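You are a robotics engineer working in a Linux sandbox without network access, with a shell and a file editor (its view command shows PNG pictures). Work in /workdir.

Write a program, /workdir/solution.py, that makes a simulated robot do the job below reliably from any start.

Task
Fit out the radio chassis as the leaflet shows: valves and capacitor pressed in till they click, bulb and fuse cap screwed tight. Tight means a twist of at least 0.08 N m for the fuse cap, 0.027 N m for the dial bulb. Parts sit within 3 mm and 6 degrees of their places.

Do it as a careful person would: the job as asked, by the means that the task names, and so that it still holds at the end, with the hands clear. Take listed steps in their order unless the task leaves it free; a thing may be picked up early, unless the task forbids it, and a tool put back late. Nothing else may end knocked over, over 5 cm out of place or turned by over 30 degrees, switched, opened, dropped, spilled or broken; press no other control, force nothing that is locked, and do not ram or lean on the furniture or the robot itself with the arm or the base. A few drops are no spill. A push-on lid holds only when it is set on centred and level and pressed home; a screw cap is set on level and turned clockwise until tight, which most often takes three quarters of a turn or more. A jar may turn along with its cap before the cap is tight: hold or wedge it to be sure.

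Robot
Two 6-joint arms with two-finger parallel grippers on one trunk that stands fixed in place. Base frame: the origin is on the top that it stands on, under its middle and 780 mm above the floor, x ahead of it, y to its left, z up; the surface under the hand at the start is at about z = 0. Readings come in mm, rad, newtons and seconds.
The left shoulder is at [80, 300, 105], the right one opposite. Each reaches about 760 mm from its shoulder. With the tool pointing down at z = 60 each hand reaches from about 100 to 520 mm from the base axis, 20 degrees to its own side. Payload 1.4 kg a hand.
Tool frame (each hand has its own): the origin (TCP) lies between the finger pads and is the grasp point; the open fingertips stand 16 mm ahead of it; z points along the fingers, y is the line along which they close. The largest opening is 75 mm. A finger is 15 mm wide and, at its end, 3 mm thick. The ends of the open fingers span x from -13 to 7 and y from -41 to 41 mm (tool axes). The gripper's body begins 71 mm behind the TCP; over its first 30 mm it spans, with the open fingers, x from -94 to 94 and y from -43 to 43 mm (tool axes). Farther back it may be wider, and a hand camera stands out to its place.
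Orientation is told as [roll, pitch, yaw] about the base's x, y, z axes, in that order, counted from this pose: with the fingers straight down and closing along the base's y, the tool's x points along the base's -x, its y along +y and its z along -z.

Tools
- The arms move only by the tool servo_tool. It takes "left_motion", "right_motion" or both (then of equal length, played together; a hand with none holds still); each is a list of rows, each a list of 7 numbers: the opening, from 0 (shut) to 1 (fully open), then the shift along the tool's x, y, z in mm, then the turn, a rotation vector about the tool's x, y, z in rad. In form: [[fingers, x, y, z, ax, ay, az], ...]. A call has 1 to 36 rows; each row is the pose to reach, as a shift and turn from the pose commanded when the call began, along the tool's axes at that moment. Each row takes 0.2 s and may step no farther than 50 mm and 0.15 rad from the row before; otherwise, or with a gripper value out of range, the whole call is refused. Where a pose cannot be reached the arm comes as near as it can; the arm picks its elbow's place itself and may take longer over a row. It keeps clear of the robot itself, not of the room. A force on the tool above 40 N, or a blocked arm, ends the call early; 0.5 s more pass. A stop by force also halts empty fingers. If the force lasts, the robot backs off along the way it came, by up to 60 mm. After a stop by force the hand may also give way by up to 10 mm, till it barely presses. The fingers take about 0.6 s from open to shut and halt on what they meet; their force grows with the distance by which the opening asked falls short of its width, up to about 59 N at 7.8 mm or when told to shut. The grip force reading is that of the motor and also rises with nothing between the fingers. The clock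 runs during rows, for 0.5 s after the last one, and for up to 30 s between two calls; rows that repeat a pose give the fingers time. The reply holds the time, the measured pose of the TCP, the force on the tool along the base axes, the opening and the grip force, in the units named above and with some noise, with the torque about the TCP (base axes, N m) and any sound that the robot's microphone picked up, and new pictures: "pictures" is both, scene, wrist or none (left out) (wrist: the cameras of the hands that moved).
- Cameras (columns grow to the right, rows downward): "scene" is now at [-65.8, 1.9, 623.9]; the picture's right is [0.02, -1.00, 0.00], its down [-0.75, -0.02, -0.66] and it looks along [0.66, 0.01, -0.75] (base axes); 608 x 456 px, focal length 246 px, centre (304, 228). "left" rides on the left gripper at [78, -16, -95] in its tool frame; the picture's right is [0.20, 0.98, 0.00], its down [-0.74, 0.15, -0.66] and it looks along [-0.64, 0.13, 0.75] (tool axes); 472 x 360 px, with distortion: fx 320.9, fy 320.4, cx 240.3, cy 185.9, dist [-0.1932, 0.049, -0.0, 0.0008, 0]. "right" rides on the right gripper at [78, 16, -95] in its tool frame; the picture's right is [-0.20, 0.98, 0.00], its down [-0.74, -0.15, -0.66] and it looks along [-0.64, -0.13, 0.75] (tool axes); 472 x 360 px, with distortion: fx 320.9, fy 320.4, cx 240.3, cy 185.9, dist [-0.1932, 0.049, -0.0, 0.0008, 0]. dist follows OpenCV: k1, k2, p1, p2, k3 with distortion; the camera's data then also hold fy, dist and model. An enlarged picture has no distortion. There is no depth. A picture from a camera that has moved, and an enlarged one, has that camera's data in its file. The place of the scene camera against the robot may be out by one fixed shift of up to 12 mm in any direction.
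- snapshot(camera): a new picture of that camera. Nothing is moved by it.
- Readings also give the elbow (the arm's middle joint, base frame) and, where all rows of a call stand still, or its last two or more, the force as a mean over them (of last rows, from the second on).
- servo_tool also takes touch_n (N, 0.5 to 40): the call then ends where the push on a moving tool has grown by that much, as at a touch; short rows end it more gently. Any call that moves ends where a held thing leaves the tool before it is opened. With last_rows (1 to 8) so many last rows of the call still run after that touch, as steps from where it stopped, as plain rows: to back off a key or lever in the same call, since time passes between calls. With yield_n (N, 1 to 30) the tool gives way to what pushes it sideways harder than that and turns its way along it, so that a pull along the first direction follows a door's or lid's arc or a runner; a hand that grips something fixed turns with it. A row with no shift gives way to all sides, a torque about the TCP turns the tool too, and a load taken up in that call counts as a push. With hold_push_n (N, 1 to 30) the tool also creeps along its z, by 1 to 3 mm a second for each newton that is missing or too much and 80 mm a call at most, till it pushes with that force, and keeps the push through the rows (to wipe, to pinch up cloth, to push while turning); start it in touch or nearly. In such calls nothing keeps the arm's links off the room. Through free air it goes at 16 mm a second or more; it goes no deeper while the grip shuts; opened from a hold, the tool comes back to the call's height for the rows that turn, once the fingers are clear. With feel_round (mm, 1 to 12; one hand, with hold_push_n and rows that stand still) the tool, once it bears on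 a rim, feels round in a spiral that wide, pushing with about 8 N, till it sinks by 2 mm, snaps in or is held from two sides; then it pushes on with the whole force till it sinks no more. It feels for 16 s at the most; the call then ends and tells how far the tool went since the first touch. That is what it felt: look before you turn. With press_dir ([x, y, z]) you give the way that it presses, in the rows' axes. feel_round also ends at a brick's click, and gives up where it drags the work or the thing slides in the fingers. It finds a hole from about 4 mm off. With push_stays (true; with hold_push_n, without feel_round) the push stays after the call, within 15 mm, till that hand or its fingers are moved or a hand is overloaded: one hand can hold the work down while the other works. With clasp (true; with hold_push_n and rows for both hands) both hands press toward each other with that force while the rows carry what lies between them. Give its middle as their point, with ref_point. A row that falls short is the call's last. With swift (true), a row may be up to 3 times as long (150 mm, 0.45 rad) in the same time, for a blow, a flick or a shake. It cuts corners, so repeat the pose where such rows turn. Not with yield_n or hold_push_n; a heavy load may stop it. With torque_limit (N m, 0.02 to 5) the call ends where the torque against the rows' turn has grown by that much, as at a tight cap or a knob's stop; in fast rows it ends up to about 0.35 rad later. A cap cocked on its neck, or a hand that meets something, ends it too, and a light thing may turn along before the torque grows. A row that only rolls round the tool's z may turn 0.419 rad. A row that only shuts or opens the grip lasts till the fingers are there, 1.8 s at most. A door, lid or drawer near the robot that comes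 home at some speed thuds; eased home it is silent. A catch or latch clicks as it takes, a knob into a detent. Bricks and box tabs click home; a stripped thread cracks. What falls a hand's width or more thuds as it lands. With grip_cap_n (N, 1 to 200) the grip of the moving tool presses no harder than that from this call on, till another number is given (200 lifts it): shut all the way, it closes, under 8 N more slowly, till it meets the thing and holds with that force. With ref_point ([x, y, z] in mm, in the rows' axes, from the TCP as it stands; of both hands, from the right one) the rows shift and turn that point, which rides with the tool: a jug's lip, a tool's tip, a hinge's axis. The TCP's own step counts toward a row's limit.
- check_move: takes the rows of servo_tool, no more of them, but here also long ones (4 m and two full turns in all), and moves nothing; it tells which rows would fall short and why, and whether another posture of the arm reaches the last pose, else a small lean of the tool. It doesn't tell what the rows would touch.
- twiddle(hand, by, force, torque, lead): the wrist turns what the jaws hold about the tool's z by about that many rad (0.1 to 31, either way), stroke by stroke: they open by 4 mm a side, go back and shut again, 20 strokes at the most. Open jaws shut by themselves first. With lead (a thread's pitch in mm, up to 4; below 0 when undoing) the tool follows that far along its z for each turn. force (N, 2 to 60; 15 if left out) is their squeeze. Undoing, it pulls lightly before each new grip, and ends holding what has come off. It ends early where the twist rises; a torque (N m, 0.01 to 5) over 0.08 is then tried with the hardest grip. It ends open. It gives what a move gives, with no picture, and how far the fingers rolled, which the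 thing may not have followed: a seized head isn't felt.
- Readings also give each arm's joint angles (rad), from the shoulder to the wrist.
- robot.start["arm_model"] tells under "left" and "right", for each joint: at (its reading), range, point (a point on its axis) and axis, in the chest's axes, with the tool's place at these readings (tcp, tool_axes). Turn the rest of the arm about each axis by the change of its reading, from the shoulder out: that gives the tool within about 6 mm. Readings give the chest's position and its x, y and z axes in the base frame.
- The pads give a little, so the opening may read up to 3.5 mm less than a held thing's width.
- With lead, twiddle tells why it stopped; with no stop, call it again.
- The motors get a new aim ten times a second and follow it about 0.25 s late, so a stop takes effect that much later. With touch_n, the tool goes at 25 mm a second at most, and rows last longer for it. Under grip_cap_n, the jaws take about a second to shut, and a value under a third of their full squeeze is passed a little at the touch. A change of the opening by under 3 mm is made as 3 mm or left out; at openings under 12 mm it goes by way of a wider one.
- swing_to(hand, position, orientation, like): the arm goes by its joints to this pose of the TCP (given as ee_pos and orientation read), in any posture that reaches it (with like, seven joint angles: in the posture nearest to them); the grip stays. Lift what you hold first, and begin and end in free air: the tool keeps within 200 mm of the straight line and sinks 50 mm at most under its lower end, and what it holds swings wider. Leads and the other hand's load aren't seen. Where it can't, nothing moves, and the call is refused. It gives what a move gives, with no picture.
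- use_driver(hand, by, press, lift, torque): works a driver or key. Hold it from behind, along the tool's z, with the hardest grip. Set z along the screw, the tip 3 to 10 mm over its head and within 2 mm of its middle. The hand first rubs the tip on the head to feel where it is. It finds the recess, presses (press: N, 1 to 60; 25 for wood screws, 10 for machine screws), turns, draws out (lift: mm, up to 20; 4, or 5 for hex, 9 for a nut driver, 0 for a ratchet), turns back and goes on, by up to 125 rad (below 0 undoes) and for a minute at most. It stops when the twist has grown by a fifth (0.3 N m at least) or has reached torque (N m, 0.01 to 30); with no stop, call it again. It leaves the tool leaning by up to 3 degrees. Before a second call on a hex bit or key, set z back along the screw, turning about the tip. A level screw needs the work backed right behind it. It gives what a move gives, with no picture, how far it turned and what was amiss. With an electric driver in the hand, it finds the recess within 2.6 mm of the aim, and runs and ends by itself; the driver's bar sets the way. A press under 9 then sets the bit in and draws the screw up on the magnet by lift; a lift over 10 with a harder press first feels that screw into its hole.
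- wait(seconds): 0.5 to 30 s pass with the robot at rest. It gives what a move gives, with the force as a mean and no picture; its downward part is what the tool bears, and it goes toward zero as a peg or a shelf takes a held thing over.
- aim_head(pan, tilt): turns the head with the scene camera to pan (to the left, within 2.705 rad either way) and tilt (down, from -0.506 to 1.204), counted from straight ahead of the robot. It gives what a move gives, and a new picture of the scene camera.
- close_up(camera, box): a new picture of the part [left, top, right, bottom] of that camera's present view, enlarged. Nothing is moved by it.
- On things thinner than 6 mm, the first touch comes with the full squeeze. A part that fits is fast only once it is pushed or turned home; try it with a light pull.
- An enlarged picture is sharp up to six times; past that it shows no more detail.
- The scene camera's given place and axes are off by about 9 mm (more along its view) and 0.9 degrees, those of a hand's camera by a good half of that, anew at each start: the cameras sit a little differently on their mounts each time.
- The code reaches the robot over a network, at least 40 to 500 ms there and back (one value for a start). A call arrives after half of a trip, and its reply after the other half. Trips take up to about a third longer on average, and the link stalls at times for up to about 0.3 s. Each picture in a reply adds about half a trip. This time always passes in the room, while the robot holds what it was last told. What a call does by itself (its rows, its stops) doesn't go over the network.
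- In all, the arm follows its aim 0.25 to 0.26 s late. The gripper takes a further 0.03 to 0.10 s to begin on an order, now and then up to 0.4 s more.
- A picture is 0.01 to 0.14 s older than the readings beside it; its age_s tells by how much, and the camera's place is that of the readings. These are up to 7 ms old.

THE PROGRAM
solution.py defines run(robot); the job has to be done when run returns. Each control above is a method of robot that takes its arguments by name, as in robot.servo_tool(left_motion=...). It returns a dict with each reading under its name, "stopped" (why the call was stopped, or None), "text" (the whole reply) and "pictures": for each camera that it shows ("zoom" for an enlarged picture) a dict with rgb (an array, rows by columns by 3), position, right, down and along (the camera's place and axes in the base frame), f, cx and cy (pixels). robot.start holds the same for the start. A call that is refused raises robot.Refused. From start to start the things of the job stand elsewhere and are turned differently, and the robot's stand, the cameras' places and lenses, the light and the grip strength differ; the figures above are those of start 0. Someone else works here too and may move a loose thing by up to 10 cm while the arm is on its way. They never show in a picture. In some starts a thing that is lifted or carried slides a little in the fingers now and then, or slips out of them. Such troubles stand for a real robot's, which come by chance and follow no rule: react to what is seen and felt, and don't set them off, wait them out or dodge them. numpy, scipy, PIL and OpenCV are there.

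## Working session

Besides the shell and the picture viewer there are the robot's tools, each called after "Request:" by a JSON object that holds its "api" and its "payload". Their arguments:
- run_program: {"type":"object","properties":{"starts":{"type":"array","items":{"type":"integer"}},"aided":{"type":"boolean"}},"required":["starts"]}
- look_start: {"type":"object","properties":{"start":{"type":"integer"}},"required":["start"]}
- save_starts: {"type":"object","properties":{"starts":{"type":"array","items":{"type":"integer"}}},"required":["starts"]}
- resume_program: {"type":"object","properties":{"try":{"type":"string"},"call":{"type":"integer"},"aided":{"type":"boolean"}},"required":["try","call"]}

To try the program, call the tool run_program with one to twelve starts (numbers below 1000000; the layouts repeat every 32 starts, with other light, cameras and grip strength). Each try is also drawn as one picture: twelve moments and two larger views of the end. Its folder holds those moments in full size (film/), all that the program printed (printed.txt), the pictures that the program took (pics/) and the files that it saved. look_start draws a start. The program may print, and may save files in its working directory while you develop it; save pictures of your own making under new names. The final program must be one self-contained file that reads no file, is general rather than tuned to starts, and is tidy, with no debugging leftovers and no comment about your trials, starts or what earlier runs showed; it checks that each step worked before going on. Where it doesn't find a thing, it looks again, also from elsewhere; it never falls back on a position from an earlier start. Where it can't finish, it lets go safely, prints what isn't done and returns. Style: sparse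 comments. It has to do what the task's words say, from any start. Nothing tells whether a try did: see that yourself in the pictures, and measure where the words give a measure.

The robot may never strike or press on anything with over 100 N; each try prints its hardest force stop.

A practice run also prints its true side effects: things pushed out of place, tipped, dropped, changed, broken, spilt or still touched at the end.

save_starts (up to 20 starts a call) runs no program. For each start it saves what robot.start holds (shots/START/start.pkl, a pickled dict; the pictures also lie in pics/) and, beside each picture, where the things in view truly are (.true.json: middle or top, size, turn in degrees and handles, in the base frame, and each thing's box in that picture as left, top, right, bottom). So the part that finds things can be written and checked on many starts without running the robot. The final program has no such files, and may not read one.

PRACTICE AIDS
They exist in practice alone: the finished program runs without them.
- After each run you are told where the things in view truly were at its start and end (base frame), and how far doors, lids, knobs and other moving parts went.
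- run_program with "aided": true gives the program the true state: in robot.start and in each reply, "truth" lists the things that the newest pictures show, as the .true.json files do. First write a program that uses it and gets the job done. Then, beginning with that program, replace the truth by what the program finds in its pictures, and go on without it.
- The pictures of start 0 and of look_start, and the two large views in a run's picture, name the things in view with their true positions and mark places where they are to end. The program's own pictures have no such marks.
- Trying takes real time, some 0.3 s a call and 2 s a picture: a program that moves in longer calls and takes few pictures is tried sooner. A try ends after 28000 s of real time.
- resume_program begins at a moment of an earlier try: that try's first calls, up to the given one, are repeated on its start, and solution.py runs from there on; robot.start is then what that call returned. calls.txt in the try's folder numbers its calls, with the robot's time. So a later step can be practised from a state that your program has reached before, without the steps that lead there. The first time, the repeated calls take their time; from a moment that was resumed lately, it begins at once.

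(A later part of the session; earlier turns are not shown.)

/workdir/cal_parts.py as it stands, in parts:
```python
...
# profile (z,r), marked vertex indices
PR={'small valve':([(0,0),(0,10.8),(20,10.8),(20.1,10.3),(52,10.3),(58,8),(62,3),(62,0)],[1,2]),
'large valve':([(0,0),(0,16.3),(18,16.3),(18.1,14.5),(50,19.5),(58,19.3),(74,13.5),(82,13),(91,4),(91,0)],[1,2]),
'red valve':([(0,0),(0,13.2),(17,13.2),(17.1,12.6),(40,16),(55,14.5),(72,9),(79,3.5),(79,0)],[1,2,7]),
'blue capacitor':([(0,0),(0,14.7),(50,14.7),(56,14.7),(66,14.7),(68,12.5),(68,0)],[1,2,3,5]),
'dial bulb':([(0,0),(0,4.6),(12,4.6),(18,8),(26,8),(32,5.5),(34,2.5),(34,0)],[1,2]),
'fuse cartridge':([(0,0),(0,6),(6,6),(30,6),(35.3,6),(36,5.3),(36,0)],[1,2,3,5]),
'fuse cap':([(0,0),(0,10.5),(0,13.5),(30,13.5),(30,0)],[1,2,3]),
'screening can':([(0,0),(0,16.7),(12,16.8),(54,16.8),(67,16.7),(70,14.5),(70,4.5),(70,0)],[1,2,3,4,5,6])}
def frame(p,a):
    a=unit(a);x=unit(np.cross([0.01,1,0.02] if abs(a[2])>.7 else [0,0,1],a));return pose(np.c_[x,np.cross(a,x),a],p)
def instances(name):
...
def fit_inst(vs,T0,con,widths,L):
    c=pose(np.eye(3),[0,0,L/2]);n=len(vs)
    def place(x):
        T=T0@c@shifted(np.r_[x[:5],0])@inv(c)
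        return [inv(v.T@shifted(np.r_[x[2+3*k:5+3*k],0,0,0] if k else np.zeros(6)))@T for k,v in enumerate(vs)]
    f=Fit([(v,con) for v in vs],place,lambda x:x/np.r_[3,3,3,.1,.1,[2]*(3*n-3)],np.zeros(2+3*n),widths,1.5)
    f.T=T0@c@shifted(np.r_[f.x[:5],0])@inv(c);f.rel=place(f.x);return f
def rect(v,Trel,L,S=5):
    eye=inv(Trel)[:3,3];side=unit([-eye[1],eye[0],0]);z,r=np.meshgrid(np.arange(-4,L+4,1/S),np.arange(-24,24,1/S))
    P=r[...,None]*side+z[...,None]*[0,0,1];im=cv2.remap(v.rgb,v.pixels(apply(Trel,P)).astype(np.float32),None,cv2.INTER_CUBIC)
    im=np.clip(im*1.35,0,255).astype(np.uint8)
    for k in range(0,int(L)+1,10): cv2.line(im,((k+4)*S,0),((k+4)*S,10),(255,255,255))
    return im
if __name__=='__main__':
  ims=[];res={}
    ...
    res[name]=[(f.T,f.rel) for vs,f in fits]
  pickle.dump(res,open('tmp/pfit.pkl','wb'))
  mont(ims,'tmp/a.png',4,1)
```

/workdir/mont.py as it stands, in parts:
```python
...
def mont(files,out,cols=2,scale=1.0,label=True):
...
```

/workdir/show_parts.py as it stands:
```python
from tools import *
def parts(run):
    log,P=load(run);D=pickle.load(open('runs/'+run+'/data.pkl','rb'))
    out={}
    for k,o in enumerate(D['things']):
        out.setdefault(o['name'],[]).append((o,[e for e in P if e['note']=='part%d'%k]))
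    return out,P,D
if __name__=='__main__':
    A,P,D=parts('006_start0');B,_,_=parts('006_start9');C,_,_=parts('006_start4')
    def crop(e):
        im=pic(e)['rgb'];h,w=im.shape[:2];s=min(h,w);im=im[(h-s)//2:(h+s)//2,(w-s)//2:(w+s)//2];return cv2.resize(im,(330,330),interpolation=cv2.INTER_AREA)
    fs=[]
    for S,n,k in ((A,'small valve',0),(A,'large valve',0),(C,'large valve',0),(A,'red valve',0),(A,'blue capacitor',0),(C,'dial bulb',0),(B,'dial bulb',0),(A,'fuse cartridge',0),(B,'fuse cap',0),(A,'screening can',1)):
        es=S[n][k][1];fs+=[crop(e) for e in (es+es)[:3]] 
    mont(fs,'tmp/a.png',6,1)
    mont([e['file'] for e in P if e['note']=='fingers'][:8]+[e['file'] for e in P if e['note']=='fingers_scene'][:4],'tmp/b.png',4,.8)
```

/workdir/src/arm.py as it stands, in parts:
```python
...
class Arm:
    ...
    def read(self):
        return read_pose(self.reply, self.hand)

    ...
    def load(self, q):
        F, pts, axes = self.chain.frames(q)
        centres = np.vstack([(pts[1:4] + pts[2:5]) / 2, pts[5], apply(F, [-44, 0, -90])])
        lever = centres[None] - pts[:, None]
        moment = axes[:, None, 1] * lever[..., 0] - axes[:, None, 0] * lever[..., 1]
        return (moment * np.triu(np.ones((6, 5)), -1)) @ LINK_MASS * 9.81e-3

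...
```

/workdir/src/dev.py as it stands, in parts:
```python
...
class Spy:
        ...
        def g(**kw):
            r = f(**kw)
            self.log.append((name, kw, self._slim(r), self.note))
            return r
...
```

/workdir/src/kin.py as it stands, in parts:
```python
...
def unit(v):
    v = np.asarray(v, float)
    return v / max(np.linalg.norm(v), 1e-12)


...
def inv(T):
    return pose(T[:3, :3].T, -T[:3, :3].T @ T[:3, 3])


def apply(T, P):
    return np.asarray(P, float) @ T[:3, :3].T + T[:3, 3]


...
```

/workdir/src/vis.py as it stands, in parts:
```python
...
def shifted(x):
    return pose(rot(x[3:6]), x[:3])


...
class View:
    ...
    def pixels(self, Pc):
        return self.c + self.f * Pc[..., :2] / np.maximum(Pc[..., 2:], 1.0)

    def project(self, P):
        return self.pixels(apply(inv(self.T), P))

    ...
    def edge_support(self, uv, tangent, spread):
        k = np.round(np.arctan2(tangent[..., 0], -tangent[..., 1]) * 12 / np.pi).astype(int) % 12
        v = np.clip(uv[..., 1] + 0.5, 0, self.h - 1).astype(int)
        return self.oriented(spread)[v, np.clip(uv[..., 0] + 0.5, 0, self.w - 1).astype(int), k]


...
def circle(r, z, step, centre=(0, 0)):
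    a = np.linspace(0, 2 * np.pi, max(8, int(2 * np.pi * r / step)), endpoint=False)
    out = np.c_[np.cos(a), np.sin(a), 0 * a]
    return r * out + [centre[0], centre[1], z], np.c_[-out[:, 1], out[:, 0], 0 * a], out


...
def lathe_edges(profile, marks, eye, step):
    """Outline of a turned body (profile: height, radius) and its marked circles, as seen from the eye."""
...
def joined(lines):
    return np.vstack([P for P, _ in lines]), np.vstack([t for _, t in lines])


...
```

View /workdir/tmp/a.png

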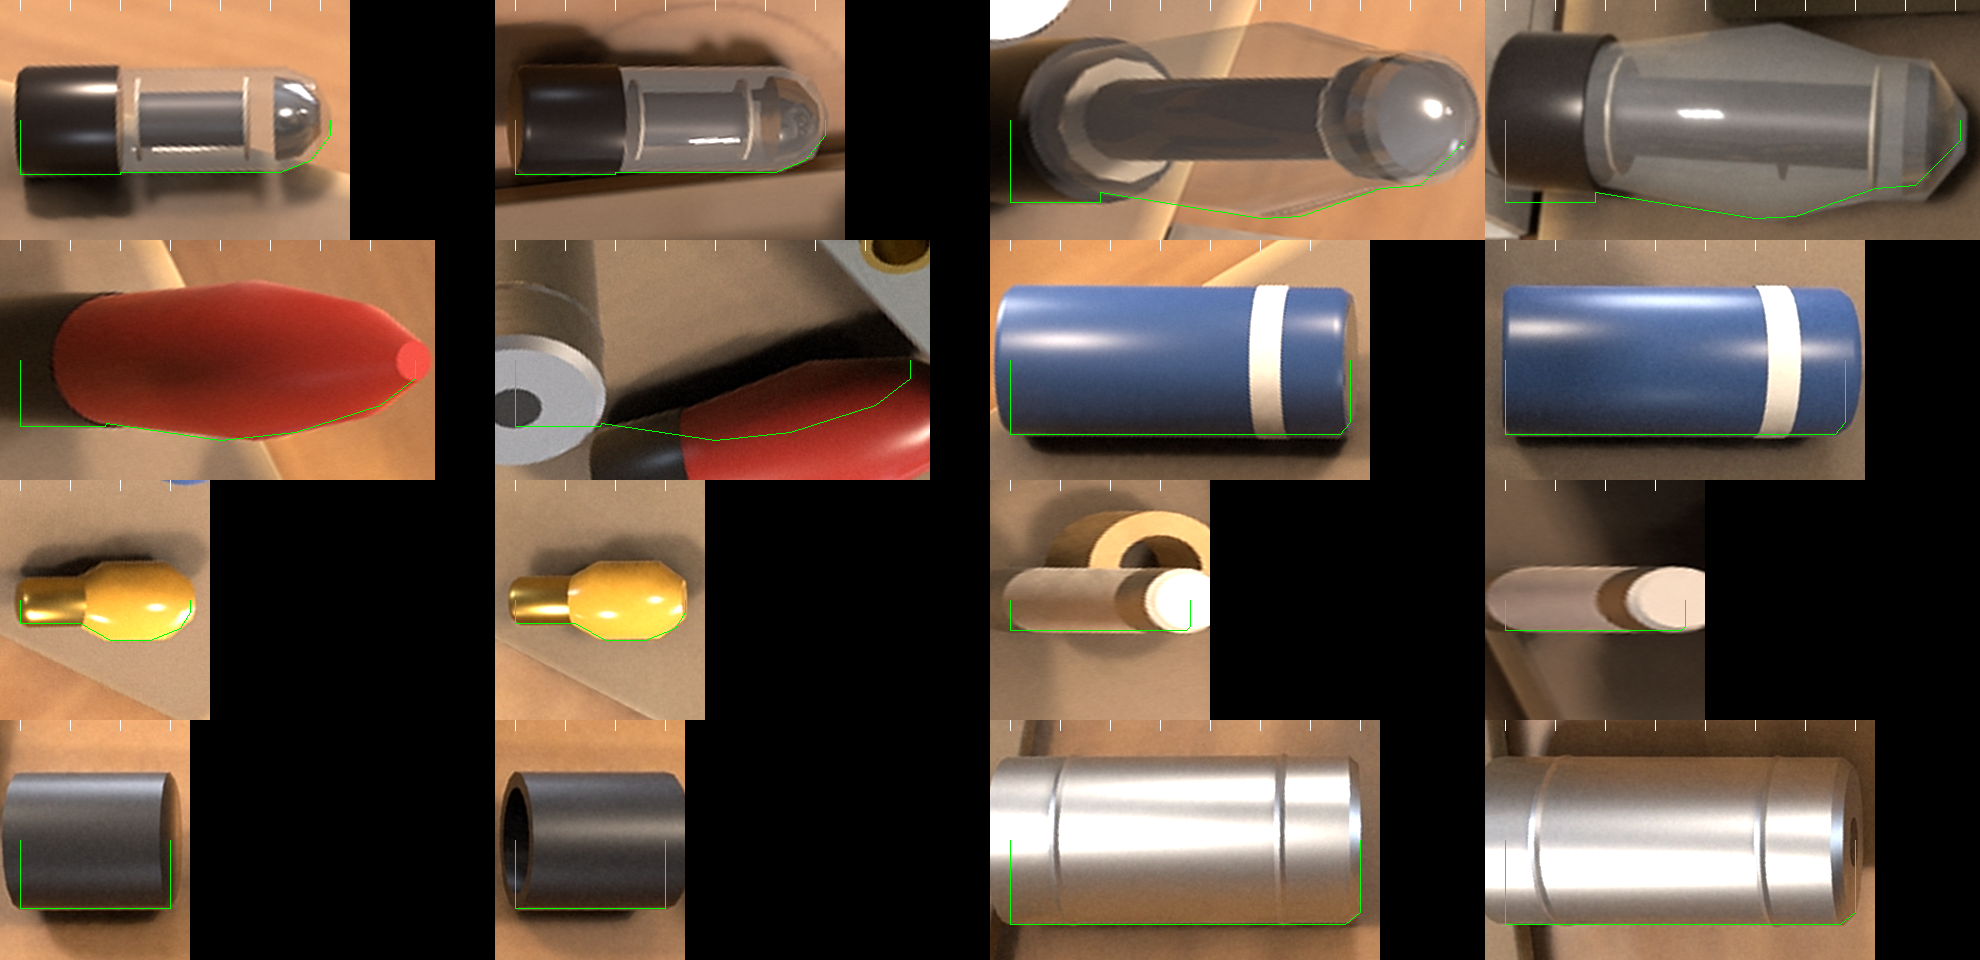

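```bash
cd /workdir; cat > cal_parts2.py <<'E'
exec(open('cal_parts.py').read().split("if __name__")[0])
# pieces: (profile, marked)
PP={'small valve':[([(0,0),(0,9.8),(1,10.8),(20,10.8),(20.1,10.5),(52,10.5),(58,8),(62,3),(62,0)],[3]),([(23,0),(23,8.3),(24,8.3),(24,5.5),(45,5.5),(45,8.3),(46,8.3),(46,0)],[2,5])],
'large valve':[([(0,0),(0,15.3),(1,16.3),(18,16.3),(18.1,14.3),(24,14.5),(54,19.5),(74,14),(83,13.5),(91,4),(91,0)],[3]),([(22,0),(22,11.5),(23,11.5),(23,8),(72,8),(72,11.5),(73,11.5),(73,0)],[2,5])],
'red valve':[([(0,0),(0,13.2),(18,13.2),(18.1,12.8),(25,13.3),(46,16),(69,10.8),(79,3.5),(79,0)],[1,2,7])],
'blue capacitor':[([(0,0),(0,13.2),(1.5,14.8),(49,14.9),(55.5,14.9),(66,14.8),(68,12),(68,0)],[3,4,6])],
'dial bulb':[([(0,0),(0,4),(.7,4.7),(12,4.7),(17,8),(26,8),(32,5.5),(34,2.5),(34,0)],[3])],
'fuse cartridge':[([(0,0),(0,6.1),(7,6.1),(29,6.1),(35.3,6.1),(36,5.3),(36,0)],[1,2,3,5])],
'fuse cap':[([(0,0),(0,10.5),(0,13.4),(30,13.4),(30,0)],[1,2,3])],
'screening can':[([(0,0),(0,16.7),(11.5,16.8),(53,16.8),(68,16.7),(70,14.7),(70,4.5),(70,0)],[1,2,3,4,5,6])]}
def mk2(pieces): return lambda eye,step: joined(sum([lathe_edges(p,[p[m][0] for m in mk],eye,step) for p,mk in pieces],[]))
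res=pickle.load(open('tmp/pfit.pkl','rb'));ims=[];dev=[]
for name,pieces in PP.items():
    L=pieces[0][0][-1][0];pieces=[(np.array(p,float),m) for p,m in pieces];V0=np.vstack([p for p,_ in pieces])
    inst=[]
    for run,o,vs,c in instances(name)[:8]:
        if run.startswith('005'):continue
        y=np.radians(o['yaw']);cz=np.cos(np.radians(o['tilt']))
        axes=[[0,0,1]] if o['tilt']<20 else [[s*np.sin(y+d),-s*np.cos(y+d),cz] for s in (1,-1) for d in np.arange(-1.5,1.6,.25)]
        con=mk2(pieces)
        def sc(T):
            t=0
            for v in vs:
                P,tt=con(apply(inv(T),v.T[:3,3]),2);uv=v.project(apply(T,P));t+=v.edge_support(uv,v.project(apply(T,P+.1*tt))-uv,6).mean()
            return t
        Ts=sorted([frame(c-[1,0,1.5]-unit(a)*L/2,a) for a in axes],key=sc)[-3:]
        f=max((fit_inst(vs,T,con,[3,2,1.5,1,.7],L) for T in Ts),key=lambda f:f.score)
        if f.score>.38: inst.append([vs,f.rel,c,o,f])
    for width in (.8,.6,.5,.4,.3,.3):
        V=np.vstack([p for p,_ in pieces]);nv=V.size;H=np.eye(nv)/1.5**2;b=(V0-V).ravel()/1.5**2
        for k,(z,r) in enumerate(V0):
            if z in (0,L):H[2*k,2*k]+=1e6
            if r==0:H[2*k+1,2*k+1]+=1e6
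            if k and abs(z-V0[k-1,0])<.15 and r>0 or (k and z==V0[k-1,0]):
                H[np.ix_([2*k,2*k-2],[2*k,2*k-2])]+=1e6*np.array([[1,-1],[-1,1]])
        con=mk2(pieces);segs=[];o_=0
        for p,_ in pieces: segs+=list(range(o_,o_+len(p)-1));o_+=len(p)
        segs=np.array(segs)
        for it in inst:
            vs=it[0];f=fit_inst(vs,it[4].T,con,[1.5,1,width],L);it[4]=f;Js=[];rs=[];ws=[]
            for k,((v,P,uv,n,at,pw,sc),T) in enumerate(zip(f.found,f.rel)):
                if not len(P):continue
                zr=np.c_[P[:,2],np.hypot(P[:,0],P[:,1])];d=V[segs+1]-V[segs];t=np.clip(((zr[:,None]-V[segs])*d).sum(2)/(d*d).sum(1),0,1)
                j=np.linalg.norm(zr[:,None]-V[segs]-t[...,None]*d,axis=2).argmin(1);t=t[np.arange(len(P)),j];j=segs[j]
                J=np.zeros((len(P),nv+5+3*len(vs)));dz=((v.pixels(apply(T,P+[0,0,.01]))-uv)*n).sum(1)/.01;dr=((v.pixels(apply(T,P+.01*P*[1,1,0]/zr[:,1:]))-uv)*n).sum(1)/.01
                a=np.arange(len(P));J[a,2*j]=dz*(1-t);J[a,2*j+1]=dr*(1-t);J[a,2*j+2]=dz*t;J[a,2*j+3]=dr*t
                for m in range(5):J[:,nv+m]=((v.pixels(apply(T@shifted(1e-4*np.eye(6)[m]),P))-uv)*n).sum(1)/1e-4
                for m in range(3):J[:,nv+5+3*k+m]=((v.pixels(apply(T,P)+1e-3*np.eye(3)[m])-uv)*n).sum(1)/1e-3
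                sig=max(.8,width*sc);w=pw*np.exp(-.5*(at/sig)**2);tot=w.sum(1);Js.append(J);rs.append((w*at).sum(1)/(tot+1e-9));ws.append(tot/(tot+.25)/sig**2/4)
            J=np.vstack(Js);r=np.concatenate(rs);w=np.concatenate(ws);A=(J*w[:,None]).T@J;g=J.T@(w*r)
            A[nv:,nv:]+=np.diag(1/np.r_[3,3,3,.1,.1,[.05]*3,[1.5]*(3*len(vs)-3)]**2)
            Ci=np.linalg.inv(A[nv:,nv:]);H+=A[:nv,:nv]-A[:nv,nv:]@Ci@A[nv:,:nv];b+=g[:nv]-A[:nv,nv:]@Ci@g[nv:]
        V=V+np.linalg.solve(H,b).reshape(-1,2);V[np.abs(V)<1e-2]=0;o_=0
        for p,_ in pieces:p[:]=V[o_:o_+len(p)];o_+=len(p)
    print(name,[[(round(float(z),1),round(float(r),2)) for z,r in p] for p,_ in pieces])
    print('   ',[round(float(it[4].score),2) for it in inst],np.mean([apply(it[4].T,[0,0,L/2])-it[2] for it in inst],0))
    c=[(f.score*np.hypot(*unit(inv(T)[:3,3]-[0,0,L/2])[:2])**8*(1.2 if k==0 else 1),v,T) for vs,_,_,_,f in inst for k,(v,T) in enumerate(zip(vs,f.rel))]
    for _,v,T in sorted(c,key=lambda c:-c[0])[:2]:
        im=rect(v,T,L);eye=inv(T)[:3,3];P,_=con(eye,1.5);side=unit([-eye[1],eye[0],0]);nn=np.cross(side,[0,0,1]);Q=eye+(P-eye)*(-(eye@nn)/((P-eye)@nn))[:,None]
        for q in Q:cv2.circle(im,(int(round((q[2]+4)*5)),int(round((q@side+24)*5))),1,(0,255,0),-1)
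        ims.append(im)
mont(ims,'tmp/a.png',4,1)
E
export OMP_NUM_THREADS=1; time python3 cal_parts2.py
```

```text
small valve [[(0.0, 0.0), (0.0, 9.79), (1.4, 10.71), (20.0, 10.68), (20.1, 10.59), (53.0, 10.52), (59.1, 7.96), (62.0, 2.32), (62.0, 0.0)], [(23.4, 0.0), (23.4, 8.12), (24.0, 8.14), (24.0, 5.43), (45.1, 5.39), (45.1, 8.03), (45.6, 8.04), (45.6, 0.0)]]
    [0.71, 0.41, 0.7, 0.66, 0.69, 0.69, 0.66, 0.6] [-0.17  1.41 -2.5 ]
large valve [[(0.0, 0.0), (0.0, 15.57), (1.2, 16.44), (19.6, 16.42), (19.7, 14.54), (23.9, 15.16), (54.7, 19.47), (74.1, 14.07), (83.8, 13.5), (91.0, 4.06), (91.0, 0.0)], [(22.4, 0.0), (22.4, 11.38), (23.9, 12.21), (23.9, 8.14), (73.3, 8.1), (73.3, 11.26), (74.3, 12.02), (74.3, 0.0)]]
    [0.53, 0.53, 0.55] [-0.87  0.76 -1.46]
red valve [[(0.0, 0.0), (0.0, 13.13), (19.6, 13.14), (19.7, 13.18), (25.1, 13.46), (47.1, 15.82), (67.4, 11.57), (79.0, 4.02), (79.0, 0.0)]]
    [0.8, 0.76, 0.8] [ 0.76 -1.32 -2.76]
blue capacitor [[(0.0, 0.0), (0.0, 13.85), (1.7, 14.89), (49.6, 15.0), (55.9, 15.12), (66.6, 14.56), (68.0, 12.19), (68.0, 0.0)]]
    [0.88, 0.8, 0.65] [-1.6  -0.13  0.38]
dial bulb [[(0.0, 0.0), (0.0, 3.7), (1.4, 4.72), (11.8, 4.92), (16.9, 7.78), (28.5, 7.72), (31.7, 5.69), (34.0, 3.78), (34.0, 0.0)]]
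    [0.8, 0.91, 0.93] [-0.74 -0.42 -1.39]
fuse cartridge [[(0.0, 0.0), (0.0, 6.34), (6.6, 6.59), (28.5, 6.45), (34.7, 6.48), (36.0, 5.81), (36.0, 0.0)]]
    [0.81, 0.79, 0.79] [-0.99 -0.42 -0.8 ]
fuse cap [[(0.0, 0.0), (0.0, 10.4), (0.0, 13.27), (30.0, 13.42), (30.0, 0.0)]]
    [0.9, 0.84, 0.91] [ 0.5  -2.48 -3.56]
screening can [[(0.0, 0.0), (0.0, 16.74), (12.3, 16.84), (54.4, 16.84), (67.7, 16.68), (70.0, 15.05), (70.0, 4.84), (70.0, 0.0)]]
    [0.75, 0.72, 0.7, 0.73, 0.73, 0.72, 0.68, 0.7] [-1.34  0.37 -0.47]
real	1m4.622s
user	1m2.283s
sys	0m1.280s
```

View /workdir/tmp/a.png

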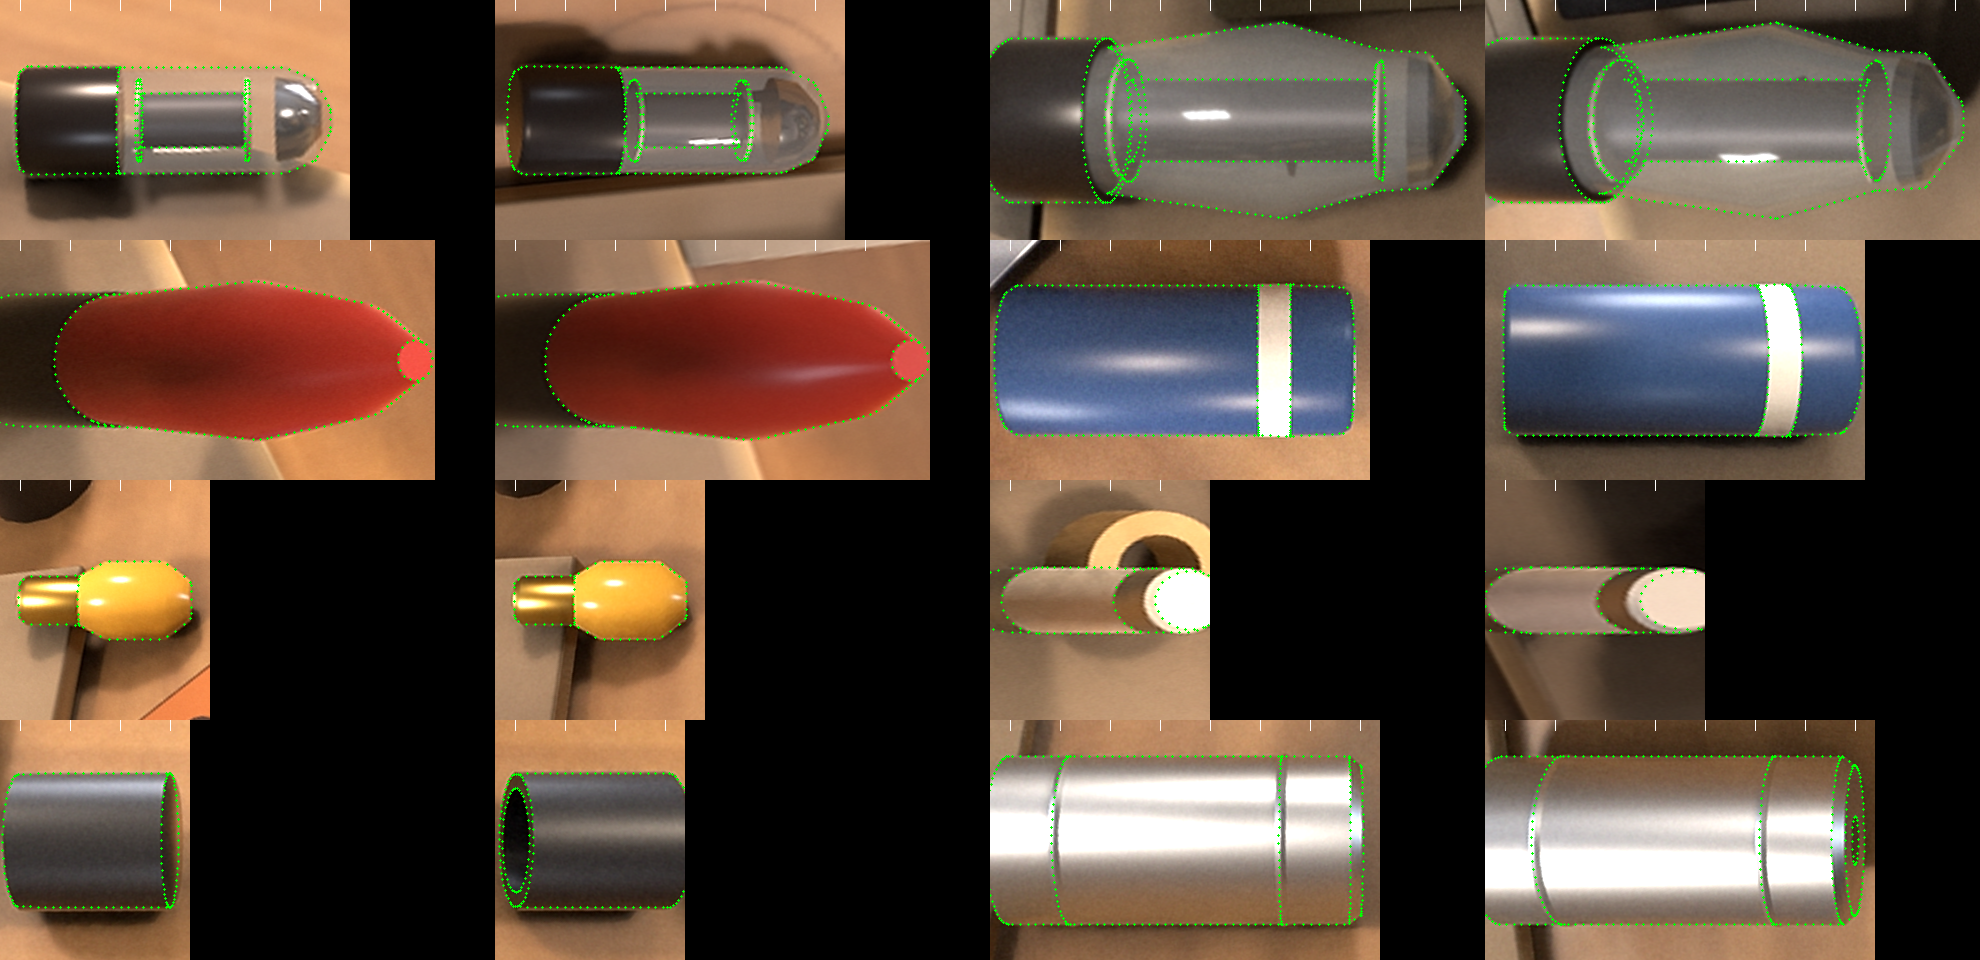

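```bash
cd /workdir && ls && wc -l src/*.py exp3.py
```

```text
cal2.py
cal3.py
cal_chassis.py
cal_parts.py
cal_parts2.py
exp1.py
exp2.py
exp3.py
exp_base.py
mont.py
pics
runs
shots
show_parts.py
solution.py
src
start0
tmp
tools.py
  132 src/arm.py
   44 src/chassis.py
   20 src/dev.py
   79 src/kin.py
  238 src/vis.py
  101 exp3.py
  614 total
```

```bash
cd /workdir && cat src/kin.py src/vis.py
```

```text
import numpy as np
from scipy.spatial.transform import Rotation as Rot

DOWN = np.diag([-1.0, 1.0, -1.0])
JOINTS = [0, 1, 3, 4, 5, 6]


def unit(v):
    v = np.asarray(v, float)
    return v / max(np.linalg.norm(v), 1e-12)


def skew(v):
    return np.array([[0, -v[2], v[1]], [v[2], 0, -v[0]], [-v[1], v[0], 0]], float)


def rot(v):
    return Rot.from_rotvec(v).as_matrix()


def rotvec(R):
    return Rot.from_matrix(R).as_rotvec()


def pose(R, p):
    T = np.eye(4)
    T[:3, :3], T[:3, 3] = R, p
    return T


def inv(T):
    return pose(T[:3, :3].T, -T[:3, :3].T @ T[:3, 3])


def apply(T, P):
    return np.asarray(P, float) @ T[:3, :3].T + T[:3, 3]


def read_pose(r, hand):
    return pose(Rot.from_euler('xyz', r[hand + '_orientation']).as_matrix() @ DOWN, r[hand + '_ee_pos'])


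class Chain:
    def __init__(self, start, hand):
        m = start['arm_model'][hand]
        chest = np.array(start['chest position'], float)
        self.at = np.array(m['at'])[JOINTS]
        self.lo, self.hi = np.array(m['range'])[JOINTS].T
        self.point = np.array(m['point'])[JOINTS] + chest
        self.axis = np.array([unit(a) for a in np.array(m['axis'])[JOINTS]])
        self.K = np.array([skew(a) for a in self.axis])
        self.K2 = self.K @ self.K
        self.home = pose(Rot.from_matrix(np.array(m['tool_axes']).T).as_matrix(), np.array(m['tcp']) + chest)

    def frames(self, q):
        d = np.asarray(q) - self.at
        Rs = np.eye(3) + np.sin(d)[:, None, None] * self.K + (1 - np.cos(d))[:, None, None] * self.K2
        R, t = np.eye(3), np.zeros(3)
        pts, axes = np.empty((6, 3)), np.empty((6, 3))
        for i in range(6):
            pts[i], axes[i] = R @ self.point[i] + t, R @ self.axis[i]
            R = R @ Rs[i]
            t = pts[i] - R @ self.point[i]
        return pose(R, t) @ self.home, pts, axes

    def fk(self, q):
        return self.frames(q)[0]

    def ik(self, T, q):
        q = np.array(q, float)
        for _ in range(40):
            F, pts, axes = self.frames(q)
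            e = np.r_[T[:3, 3] - F[:3, 3], 200 * rotvec(T[:3, :3] @ F[:3, :3].T)]
            if np.abs(e).max() < 0.02:
                return q
            J = np.vstack([np.cross(axes, F[:3, 3] - pts).T, 200 * axes.T])
            dq = np.linalg.solve(J.T @ J + 20 * np.eye(6), J.T @ e)
            q = q + dq * min(1, 0.5 / np.abs(dq).max())
        return None
import cv2
from scipy.spatial import ConvexHull


def shifted(x):
    return pose(rot(x[3:6]), x[:3])


def twist_of(T):
    return np.r_[T[:3, 3], rotvec(T[:3, :3])]


def camera_pose(pic):
    R = np.array([pic['right'], pic['down'], pic['along']], float).T
    return pose(Rot.from_matrix(R).as_matrix(), pic['position'])


class View:
    """An undistorted picture. T is the camera's pose in the chassis frame, given its pose as read."""

    def __init__(self, pic):
        self.rgb = np.asarray(pic['rgb'], np.float32)
        self.h, self.w = self.rgb.shape[:2]
        self.f = pic['f']
        self.c = np.array([pic['cx'], pic['cy']]) - 0.5
        self.given = camera_pose(pic)
        self.T = self.given
        self.tone = np.log(cv2.GaussianBlur(self.rgb, (0, 0), 0.7) + 30)
        self.blind = None
        self.cache = {}

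    def pixels(self, Pc):
        return self.c + self.f * Pc[..., :2] / np.maximum(Pc[..., 2:], 1.0)

    def project(self, P):
        return self.pixels(apply(inv(self.T), P))

    def rays(self, uv):
        uv = np.asarray(uv, float)
        return np.concatenate([(uv - self.c) / self.f, np.ones(uv.shape[:-1] + (1,))], -1) @ self.T[:3, :3].T

    def on_plane(self, uv, z):
        d = self.rays(uv)
        return self.T[:3, 3] + d * ((z - self.T[2, 3]) / np.minimum(d[..., 2:], -1e-6))

    def shows(self, uv, border=2):
        ok = (uv[..., 0] > border) & (uv[..., 0] < self.w - 1 - border)
        ok &= (uv[..., 1] > border) & (uv[..., 1] < self.h - 1 - border)
        if self.blind is not None:
            ok &= self.lookup(self.blind, uv) == 0
        return ok

    def lookup(self, image, uv):
        return image[np.clip(uv[..., 1] + 0.5, 0, self.h - 1).astype(int), np.clip(uv[..., 0] + 0.5, 0, self.w - 1).astype(int)]

    def edges_along(self, uv, normal, reach):
        """The strongest edges on each normal: their offsets in pixels and their strengths in 0..1."""
        s = np.arange(-np.ceil(reach) - 2, np.ceil(reach) + 3)
        line = uv[:, None] + s[None, :, None] * normal[:, None]
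        along = normal[:, None, ::-1] * [1, -1]
        prof = sum(cv2.remap(self.tone, (line + k * along).astype(np.float32), None, cv2.INTER_LINEAR,
                             borderMode=cv2.BORDER_REPLICATE) for k in (-2, -1, 0, 1, 2)) / 5
        d = prof[:, 2:] - prof[:, :-2]
        grey = d.mean(2, keepdims=True)
        mag = np.sqrt(grey[..., 0] ** 2 + 2 * ((d - grey) ** 2).sum(2))
        a, b, c = mag[:, :-2], mag[:, 1:-1], mag[:, 2:]
        peak = np.where((b > a) & (b >= c), b, 0)
        at = s[2:-2] + np.clip(0.5 * (a - c) / np.minimum(a - 2 * b + c, -1e-9), -0.5, 0.5)
        best = np.argsort(-peak, 1)[:, :6]
        peak = np.take_along_axis(peak, best, 1)
        return np.take_along_axis(at, best, 1), peak ** 2 / (peak ** 2 + 0.07 ** 2)

    def oriented(self, spread):
        """For each of 12 normal directions, how strong an edge lies within about `spread` pixels."""
        spread = int(round(spread))
        if spread not in self.cache:
            tone = cv2.GaussianBlur(self.tone, (0, 0), 0.8)
            grey = tone.mean(2, keepdims=True)
            tone = grey / 3 ** 0.5 + 2 ** 0.5 * (tone - grey)
            gx, gy = (cv2.Sobel(tone, cv2.CV_32F, *k, scale=0.25) for k in ((1, 0), (0, 1)))
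            xx, yy, xy = (cv2.GaussianBlur((p * q).sum(2), (0, 0), 1.0) for p, q in ((gx, gx), (gy, gy), (gx, gy)))
            power, angle = np.hypot(xx - yy, 2 * xy), np.arctan2(2 * xy, xx - yy)
            strength = power / (power + 0.045 ** 2)
            disc = cv2.getStructuringElement(cv2.MORPH_ELLIPSE, (2 * spread + 1,) * 2)
            maps = []
            for k in range(12):
                m = (strength * np.exp(3.0 * (np.cos(angle - k * np.pi / 6) - 1))).astype(np.float32)
                maps.append(cv2.blur(cv2.dilate(m, disc), (spread // 2 * 2 + 1,) * 2))
            self.cache[spread] = np.stack(maps, -1)
        return self.cache[spread]

    def edge_support(self, uv, tangent, spread):
        k = np.round(np.arctan2(tangent[..., 0], -tangent[..., 1]) * 12 / np.pi).astype(int) % 12
        v = np.clip(uv[..., 1] + 0.5, 0, self.h - 1).astype(int)
        return self.oriented(spread)[v, np.clip(uv[..., 0] + 0.5, 0, self.w - 1).astype(int), k]


class Block:
    """A convex body, for hiding what lies behind it."""

    def __init__(self, points):
        self.points = np.asarray(points, float)
        self.planes = np.unique(ConvexHull(self.points).equations.round(4), axis=0)
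        self.centre = (self.points.max(0) + self.points.min(0)) / 2
        self.radius = np.linalg.norm(self.points - self.centre, axis=1).max()

    def hides(self, P, eye, grow=-0.4):
        d = eye - P
        t = np.clip(((self.centre - P) * d).sum(1) / (d * d).sum(1), 0, 1)
        near = np.linalg.norm(P + t[:, None] * d - self.centre, axis=1) < self.radius + grow
        hit = np.zeros(len(P), bool)
        if near.any():
            out = P[near] @ self.planes[:, :3].T + self.planes[:, 3] - grow
            rate = d[near] @ self.planes[:, :3].T
            t = -out / np.where(np.abs(rate) < 1e-9, 1e-9, rate)
            enter = np.where(rate < 0, t, 0).max(1)
            leave = np.where(rate >= 0, t, 1).min(1)
            hit[near] = np.maximum(enter, 0) < np.minimum(leave, 1)
        return hit

    def distance(self, P):
        return (P @ self.planes[:, :3].T + self.planes[:, 3]).max(1)


def circle(r, z, step, centre=(0, 0)):
    a = np.linspace(0, 2 * np.pi, max(8, int(2 * np.pi * r / step)), endpoint=False)
    out = np.c_[np.cos(a), np.sin(a), 0 * a]
    return r * out + [centre[0], centre[1], z], np.c_[-out[:, 1], out[:, 0], 0 * a], out


def segment(a, b, step):
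    a, b = np.asarray(a, float), np.asarray(b, float)
    n = max(1, int(np.linalg.norm(b - a) / step))
    return a + ((np.arange(n) + 0.5) / n)[:, None] * (b - a), np.tile(unit(b - a), (n, 1))


def corners(lo, hi):
    return np.array([[x, y, z] for x in (lo[0], hi[0]) for y in (lo[1], hi[1]) for z in (lo[2], hi[2])], float)


def box_edges(lo, hi, eye, step):
    """The edges of a box that border a face turned to the eye."""
    ends, lines = (lo, hi), []
    for k in range(3):
        i, j = (k + 1) % 3, (k + 2) % 3
        for si in (0, 1):
            for sj in (0, 1):
                if (eye[i] - ends[si][i]) * (si - 0.5) > 0 or (eye[j] - ends[sj][j]) * (sj - 0.5) > 0:
                    a, b = np.array(lo, float), np.array(hi, float)
                    a[i] = b[i] = ends[si][i]
                    a[j] = b[j] = ends[sj][j]
                    lines.append(segment(a, b, step))
    return lines


def lathe_edges(profile, marks, eye, step):
    """Outline of a turned body (profile: height, radius) and its marked circles, as seen from the eye."""
    lines, across, bearing = [], np.hypot(eye[0], eye[1]) + 1e-9, np.arctan2(eye[1], eye[0])
    normals = [unit([z1 - z0, r0 - r1]) for (z0, r0), (z1, r1) in zip(profile, profile[1:])]
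    for (z0, r0), (z1, r1), (nr, nz) in zip(profile, profile[1:], normals):
        c = (r0 - nz * (eye[2] - z0) / nr) / across if abs(nr) > 1e-6 else 2
        if abs(c) < 1:
            for a in (bearing + np.arccos(c), bearing - np.arccos(c)):
                lines.append(segment([r0 * np.cos(a), r0 * np.sin(a), z0], [r1 * np.cos(a), r1 * np.sin(a), z1], step))
    for (z, r), before, after in zip(profile[1:], normals, normals[1:]):
        P, tangent, out = circle(r, z, step)
        radial = out @ eye - r
        one, other = (n[0] * radial + n[1] * (eye[2] - z) > 0 for n in (before, after))
        keep = one | other if z in marks else one ^ other
        lines.append((P[keep], tangent[keep]))
    return lines


def joined(lines):
    return np.vstack([P for P, _ in lines]), np.vstack([t for _, t in lines])


def hidden(P, eye, bodies, grow=-0.4):
    """Which points are covered by any of the bodies, given as (block, its pose)."""
    gone = np.zeros(len(P), bool)
    for block, T in bodies:
        back = inv(T)
        gone |= block.hides(apply(back, P), apply(back, eye), grow)
    return gone


class Fit:
    """Moves model contours onto picture edges, from coarse to fine, under a Gaussian prior.

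    sights: (view, contour) pairs, contour(eye, step) giving points and tangents in the body's frame.
    place(x): the body's pose in the camera of each sight. prior(x): whitened residuals.
    """

    def __init__(self, sights, place, prior, x, widths, step=2.0):
        self.x = np.array(x, float)
        for width in widths:
            found = [self.gather(view, contour, T, width, step) for (view, contour), T in zip(sights, place(self.x))]
            for shrink in (1.0, 1.0, 0.7, 0.7):
                self.step(found, place, prior, width * shrink)
        self.found = [self.gather(view, contour, T, widths[-1], step) for (view, contour), T in zip(sights, place(self.x))]
        self.hits = [(power * np.exp(-0.5 * (at / max(1.0, 0.45 * scale)) ** 2)).max(1, initial=0)
                     for _, _, _, _, at, power, scale in self.found]
        self.count = sum(len(h) for h in self.hits)
        self.score = sum(h.sum() for h in self.hits) / max(self.count, 20)

    @staticmethod
    def gather(view, contour, T, width, step):
        P, tangent = contour(inv(T)[:3, 3], step)
        Pc = apply(T, P)
        uv = view.pixels(Pc)
        d = view.pixels(apply(T, P + 0.1 * tangent)) - uv
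        length = np.linalg.norm(d, axis=1)
        ok = view.shows(uv, 3) & (Pc[:, 2] > 20) & (length > 0.025 * view.f / np.maximum(Pc[:, 2], 20))
        if not ok.any():
            return view, P[ok], uv[ok], uv[ok], np.zeros((0, 1)), np.zeros((0, 1)), 1.0
        normal = d[ok, ::-1] * [1, -1] / length[ok, None]
        scale = view.f / np.median(Pc[ok, 2])
        at, power = view.edges_along(uv[ok], normal, max(2.5, 2.5 * width * scale))
        return view, P[ok], uv[ok], normal, at, power, scale

    def step(self, found, place, prior, width):
        def offsets(x):
            return np.concatenate([((view.pixels(apply(T, P)) - uv) * normal).sum(1)
                                   for (view, P, uv, normal, *_), T in zip(found, place(x))] + [prior(x)])

        now = offsets(self.x)
        aim, weight, start = np.zeros(len(now)), np.ones(len(now)), 0
        for _, P, _, _, at, power, scale in found:
            part = slice(start, start + len(P))
            start += len(P)
            sigma = max(0.8, width * scale)
            w = power * np.exp(-0.5 * ((at - now[part, None]) / sigma) ** 2)
            total = w.sum(1)
            aim[part] = (w * at).sum(1) / (total + 1e-12)
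            weight[part] = total / (total + 0.25) / (2 * sigma) ** 2
        J = np.array([(offsets(self.x + 1e-4 * e) - now) / 1e-4 for e in np.eye(len(self.x))]).T
        self.information = (J * weight[:, None]).T @ J + 1e-9 * np.eye(len(self.x))
        self.x = self.x + np.linalg.solve(self.information, J.T @ (weight * (aim - now)))
```

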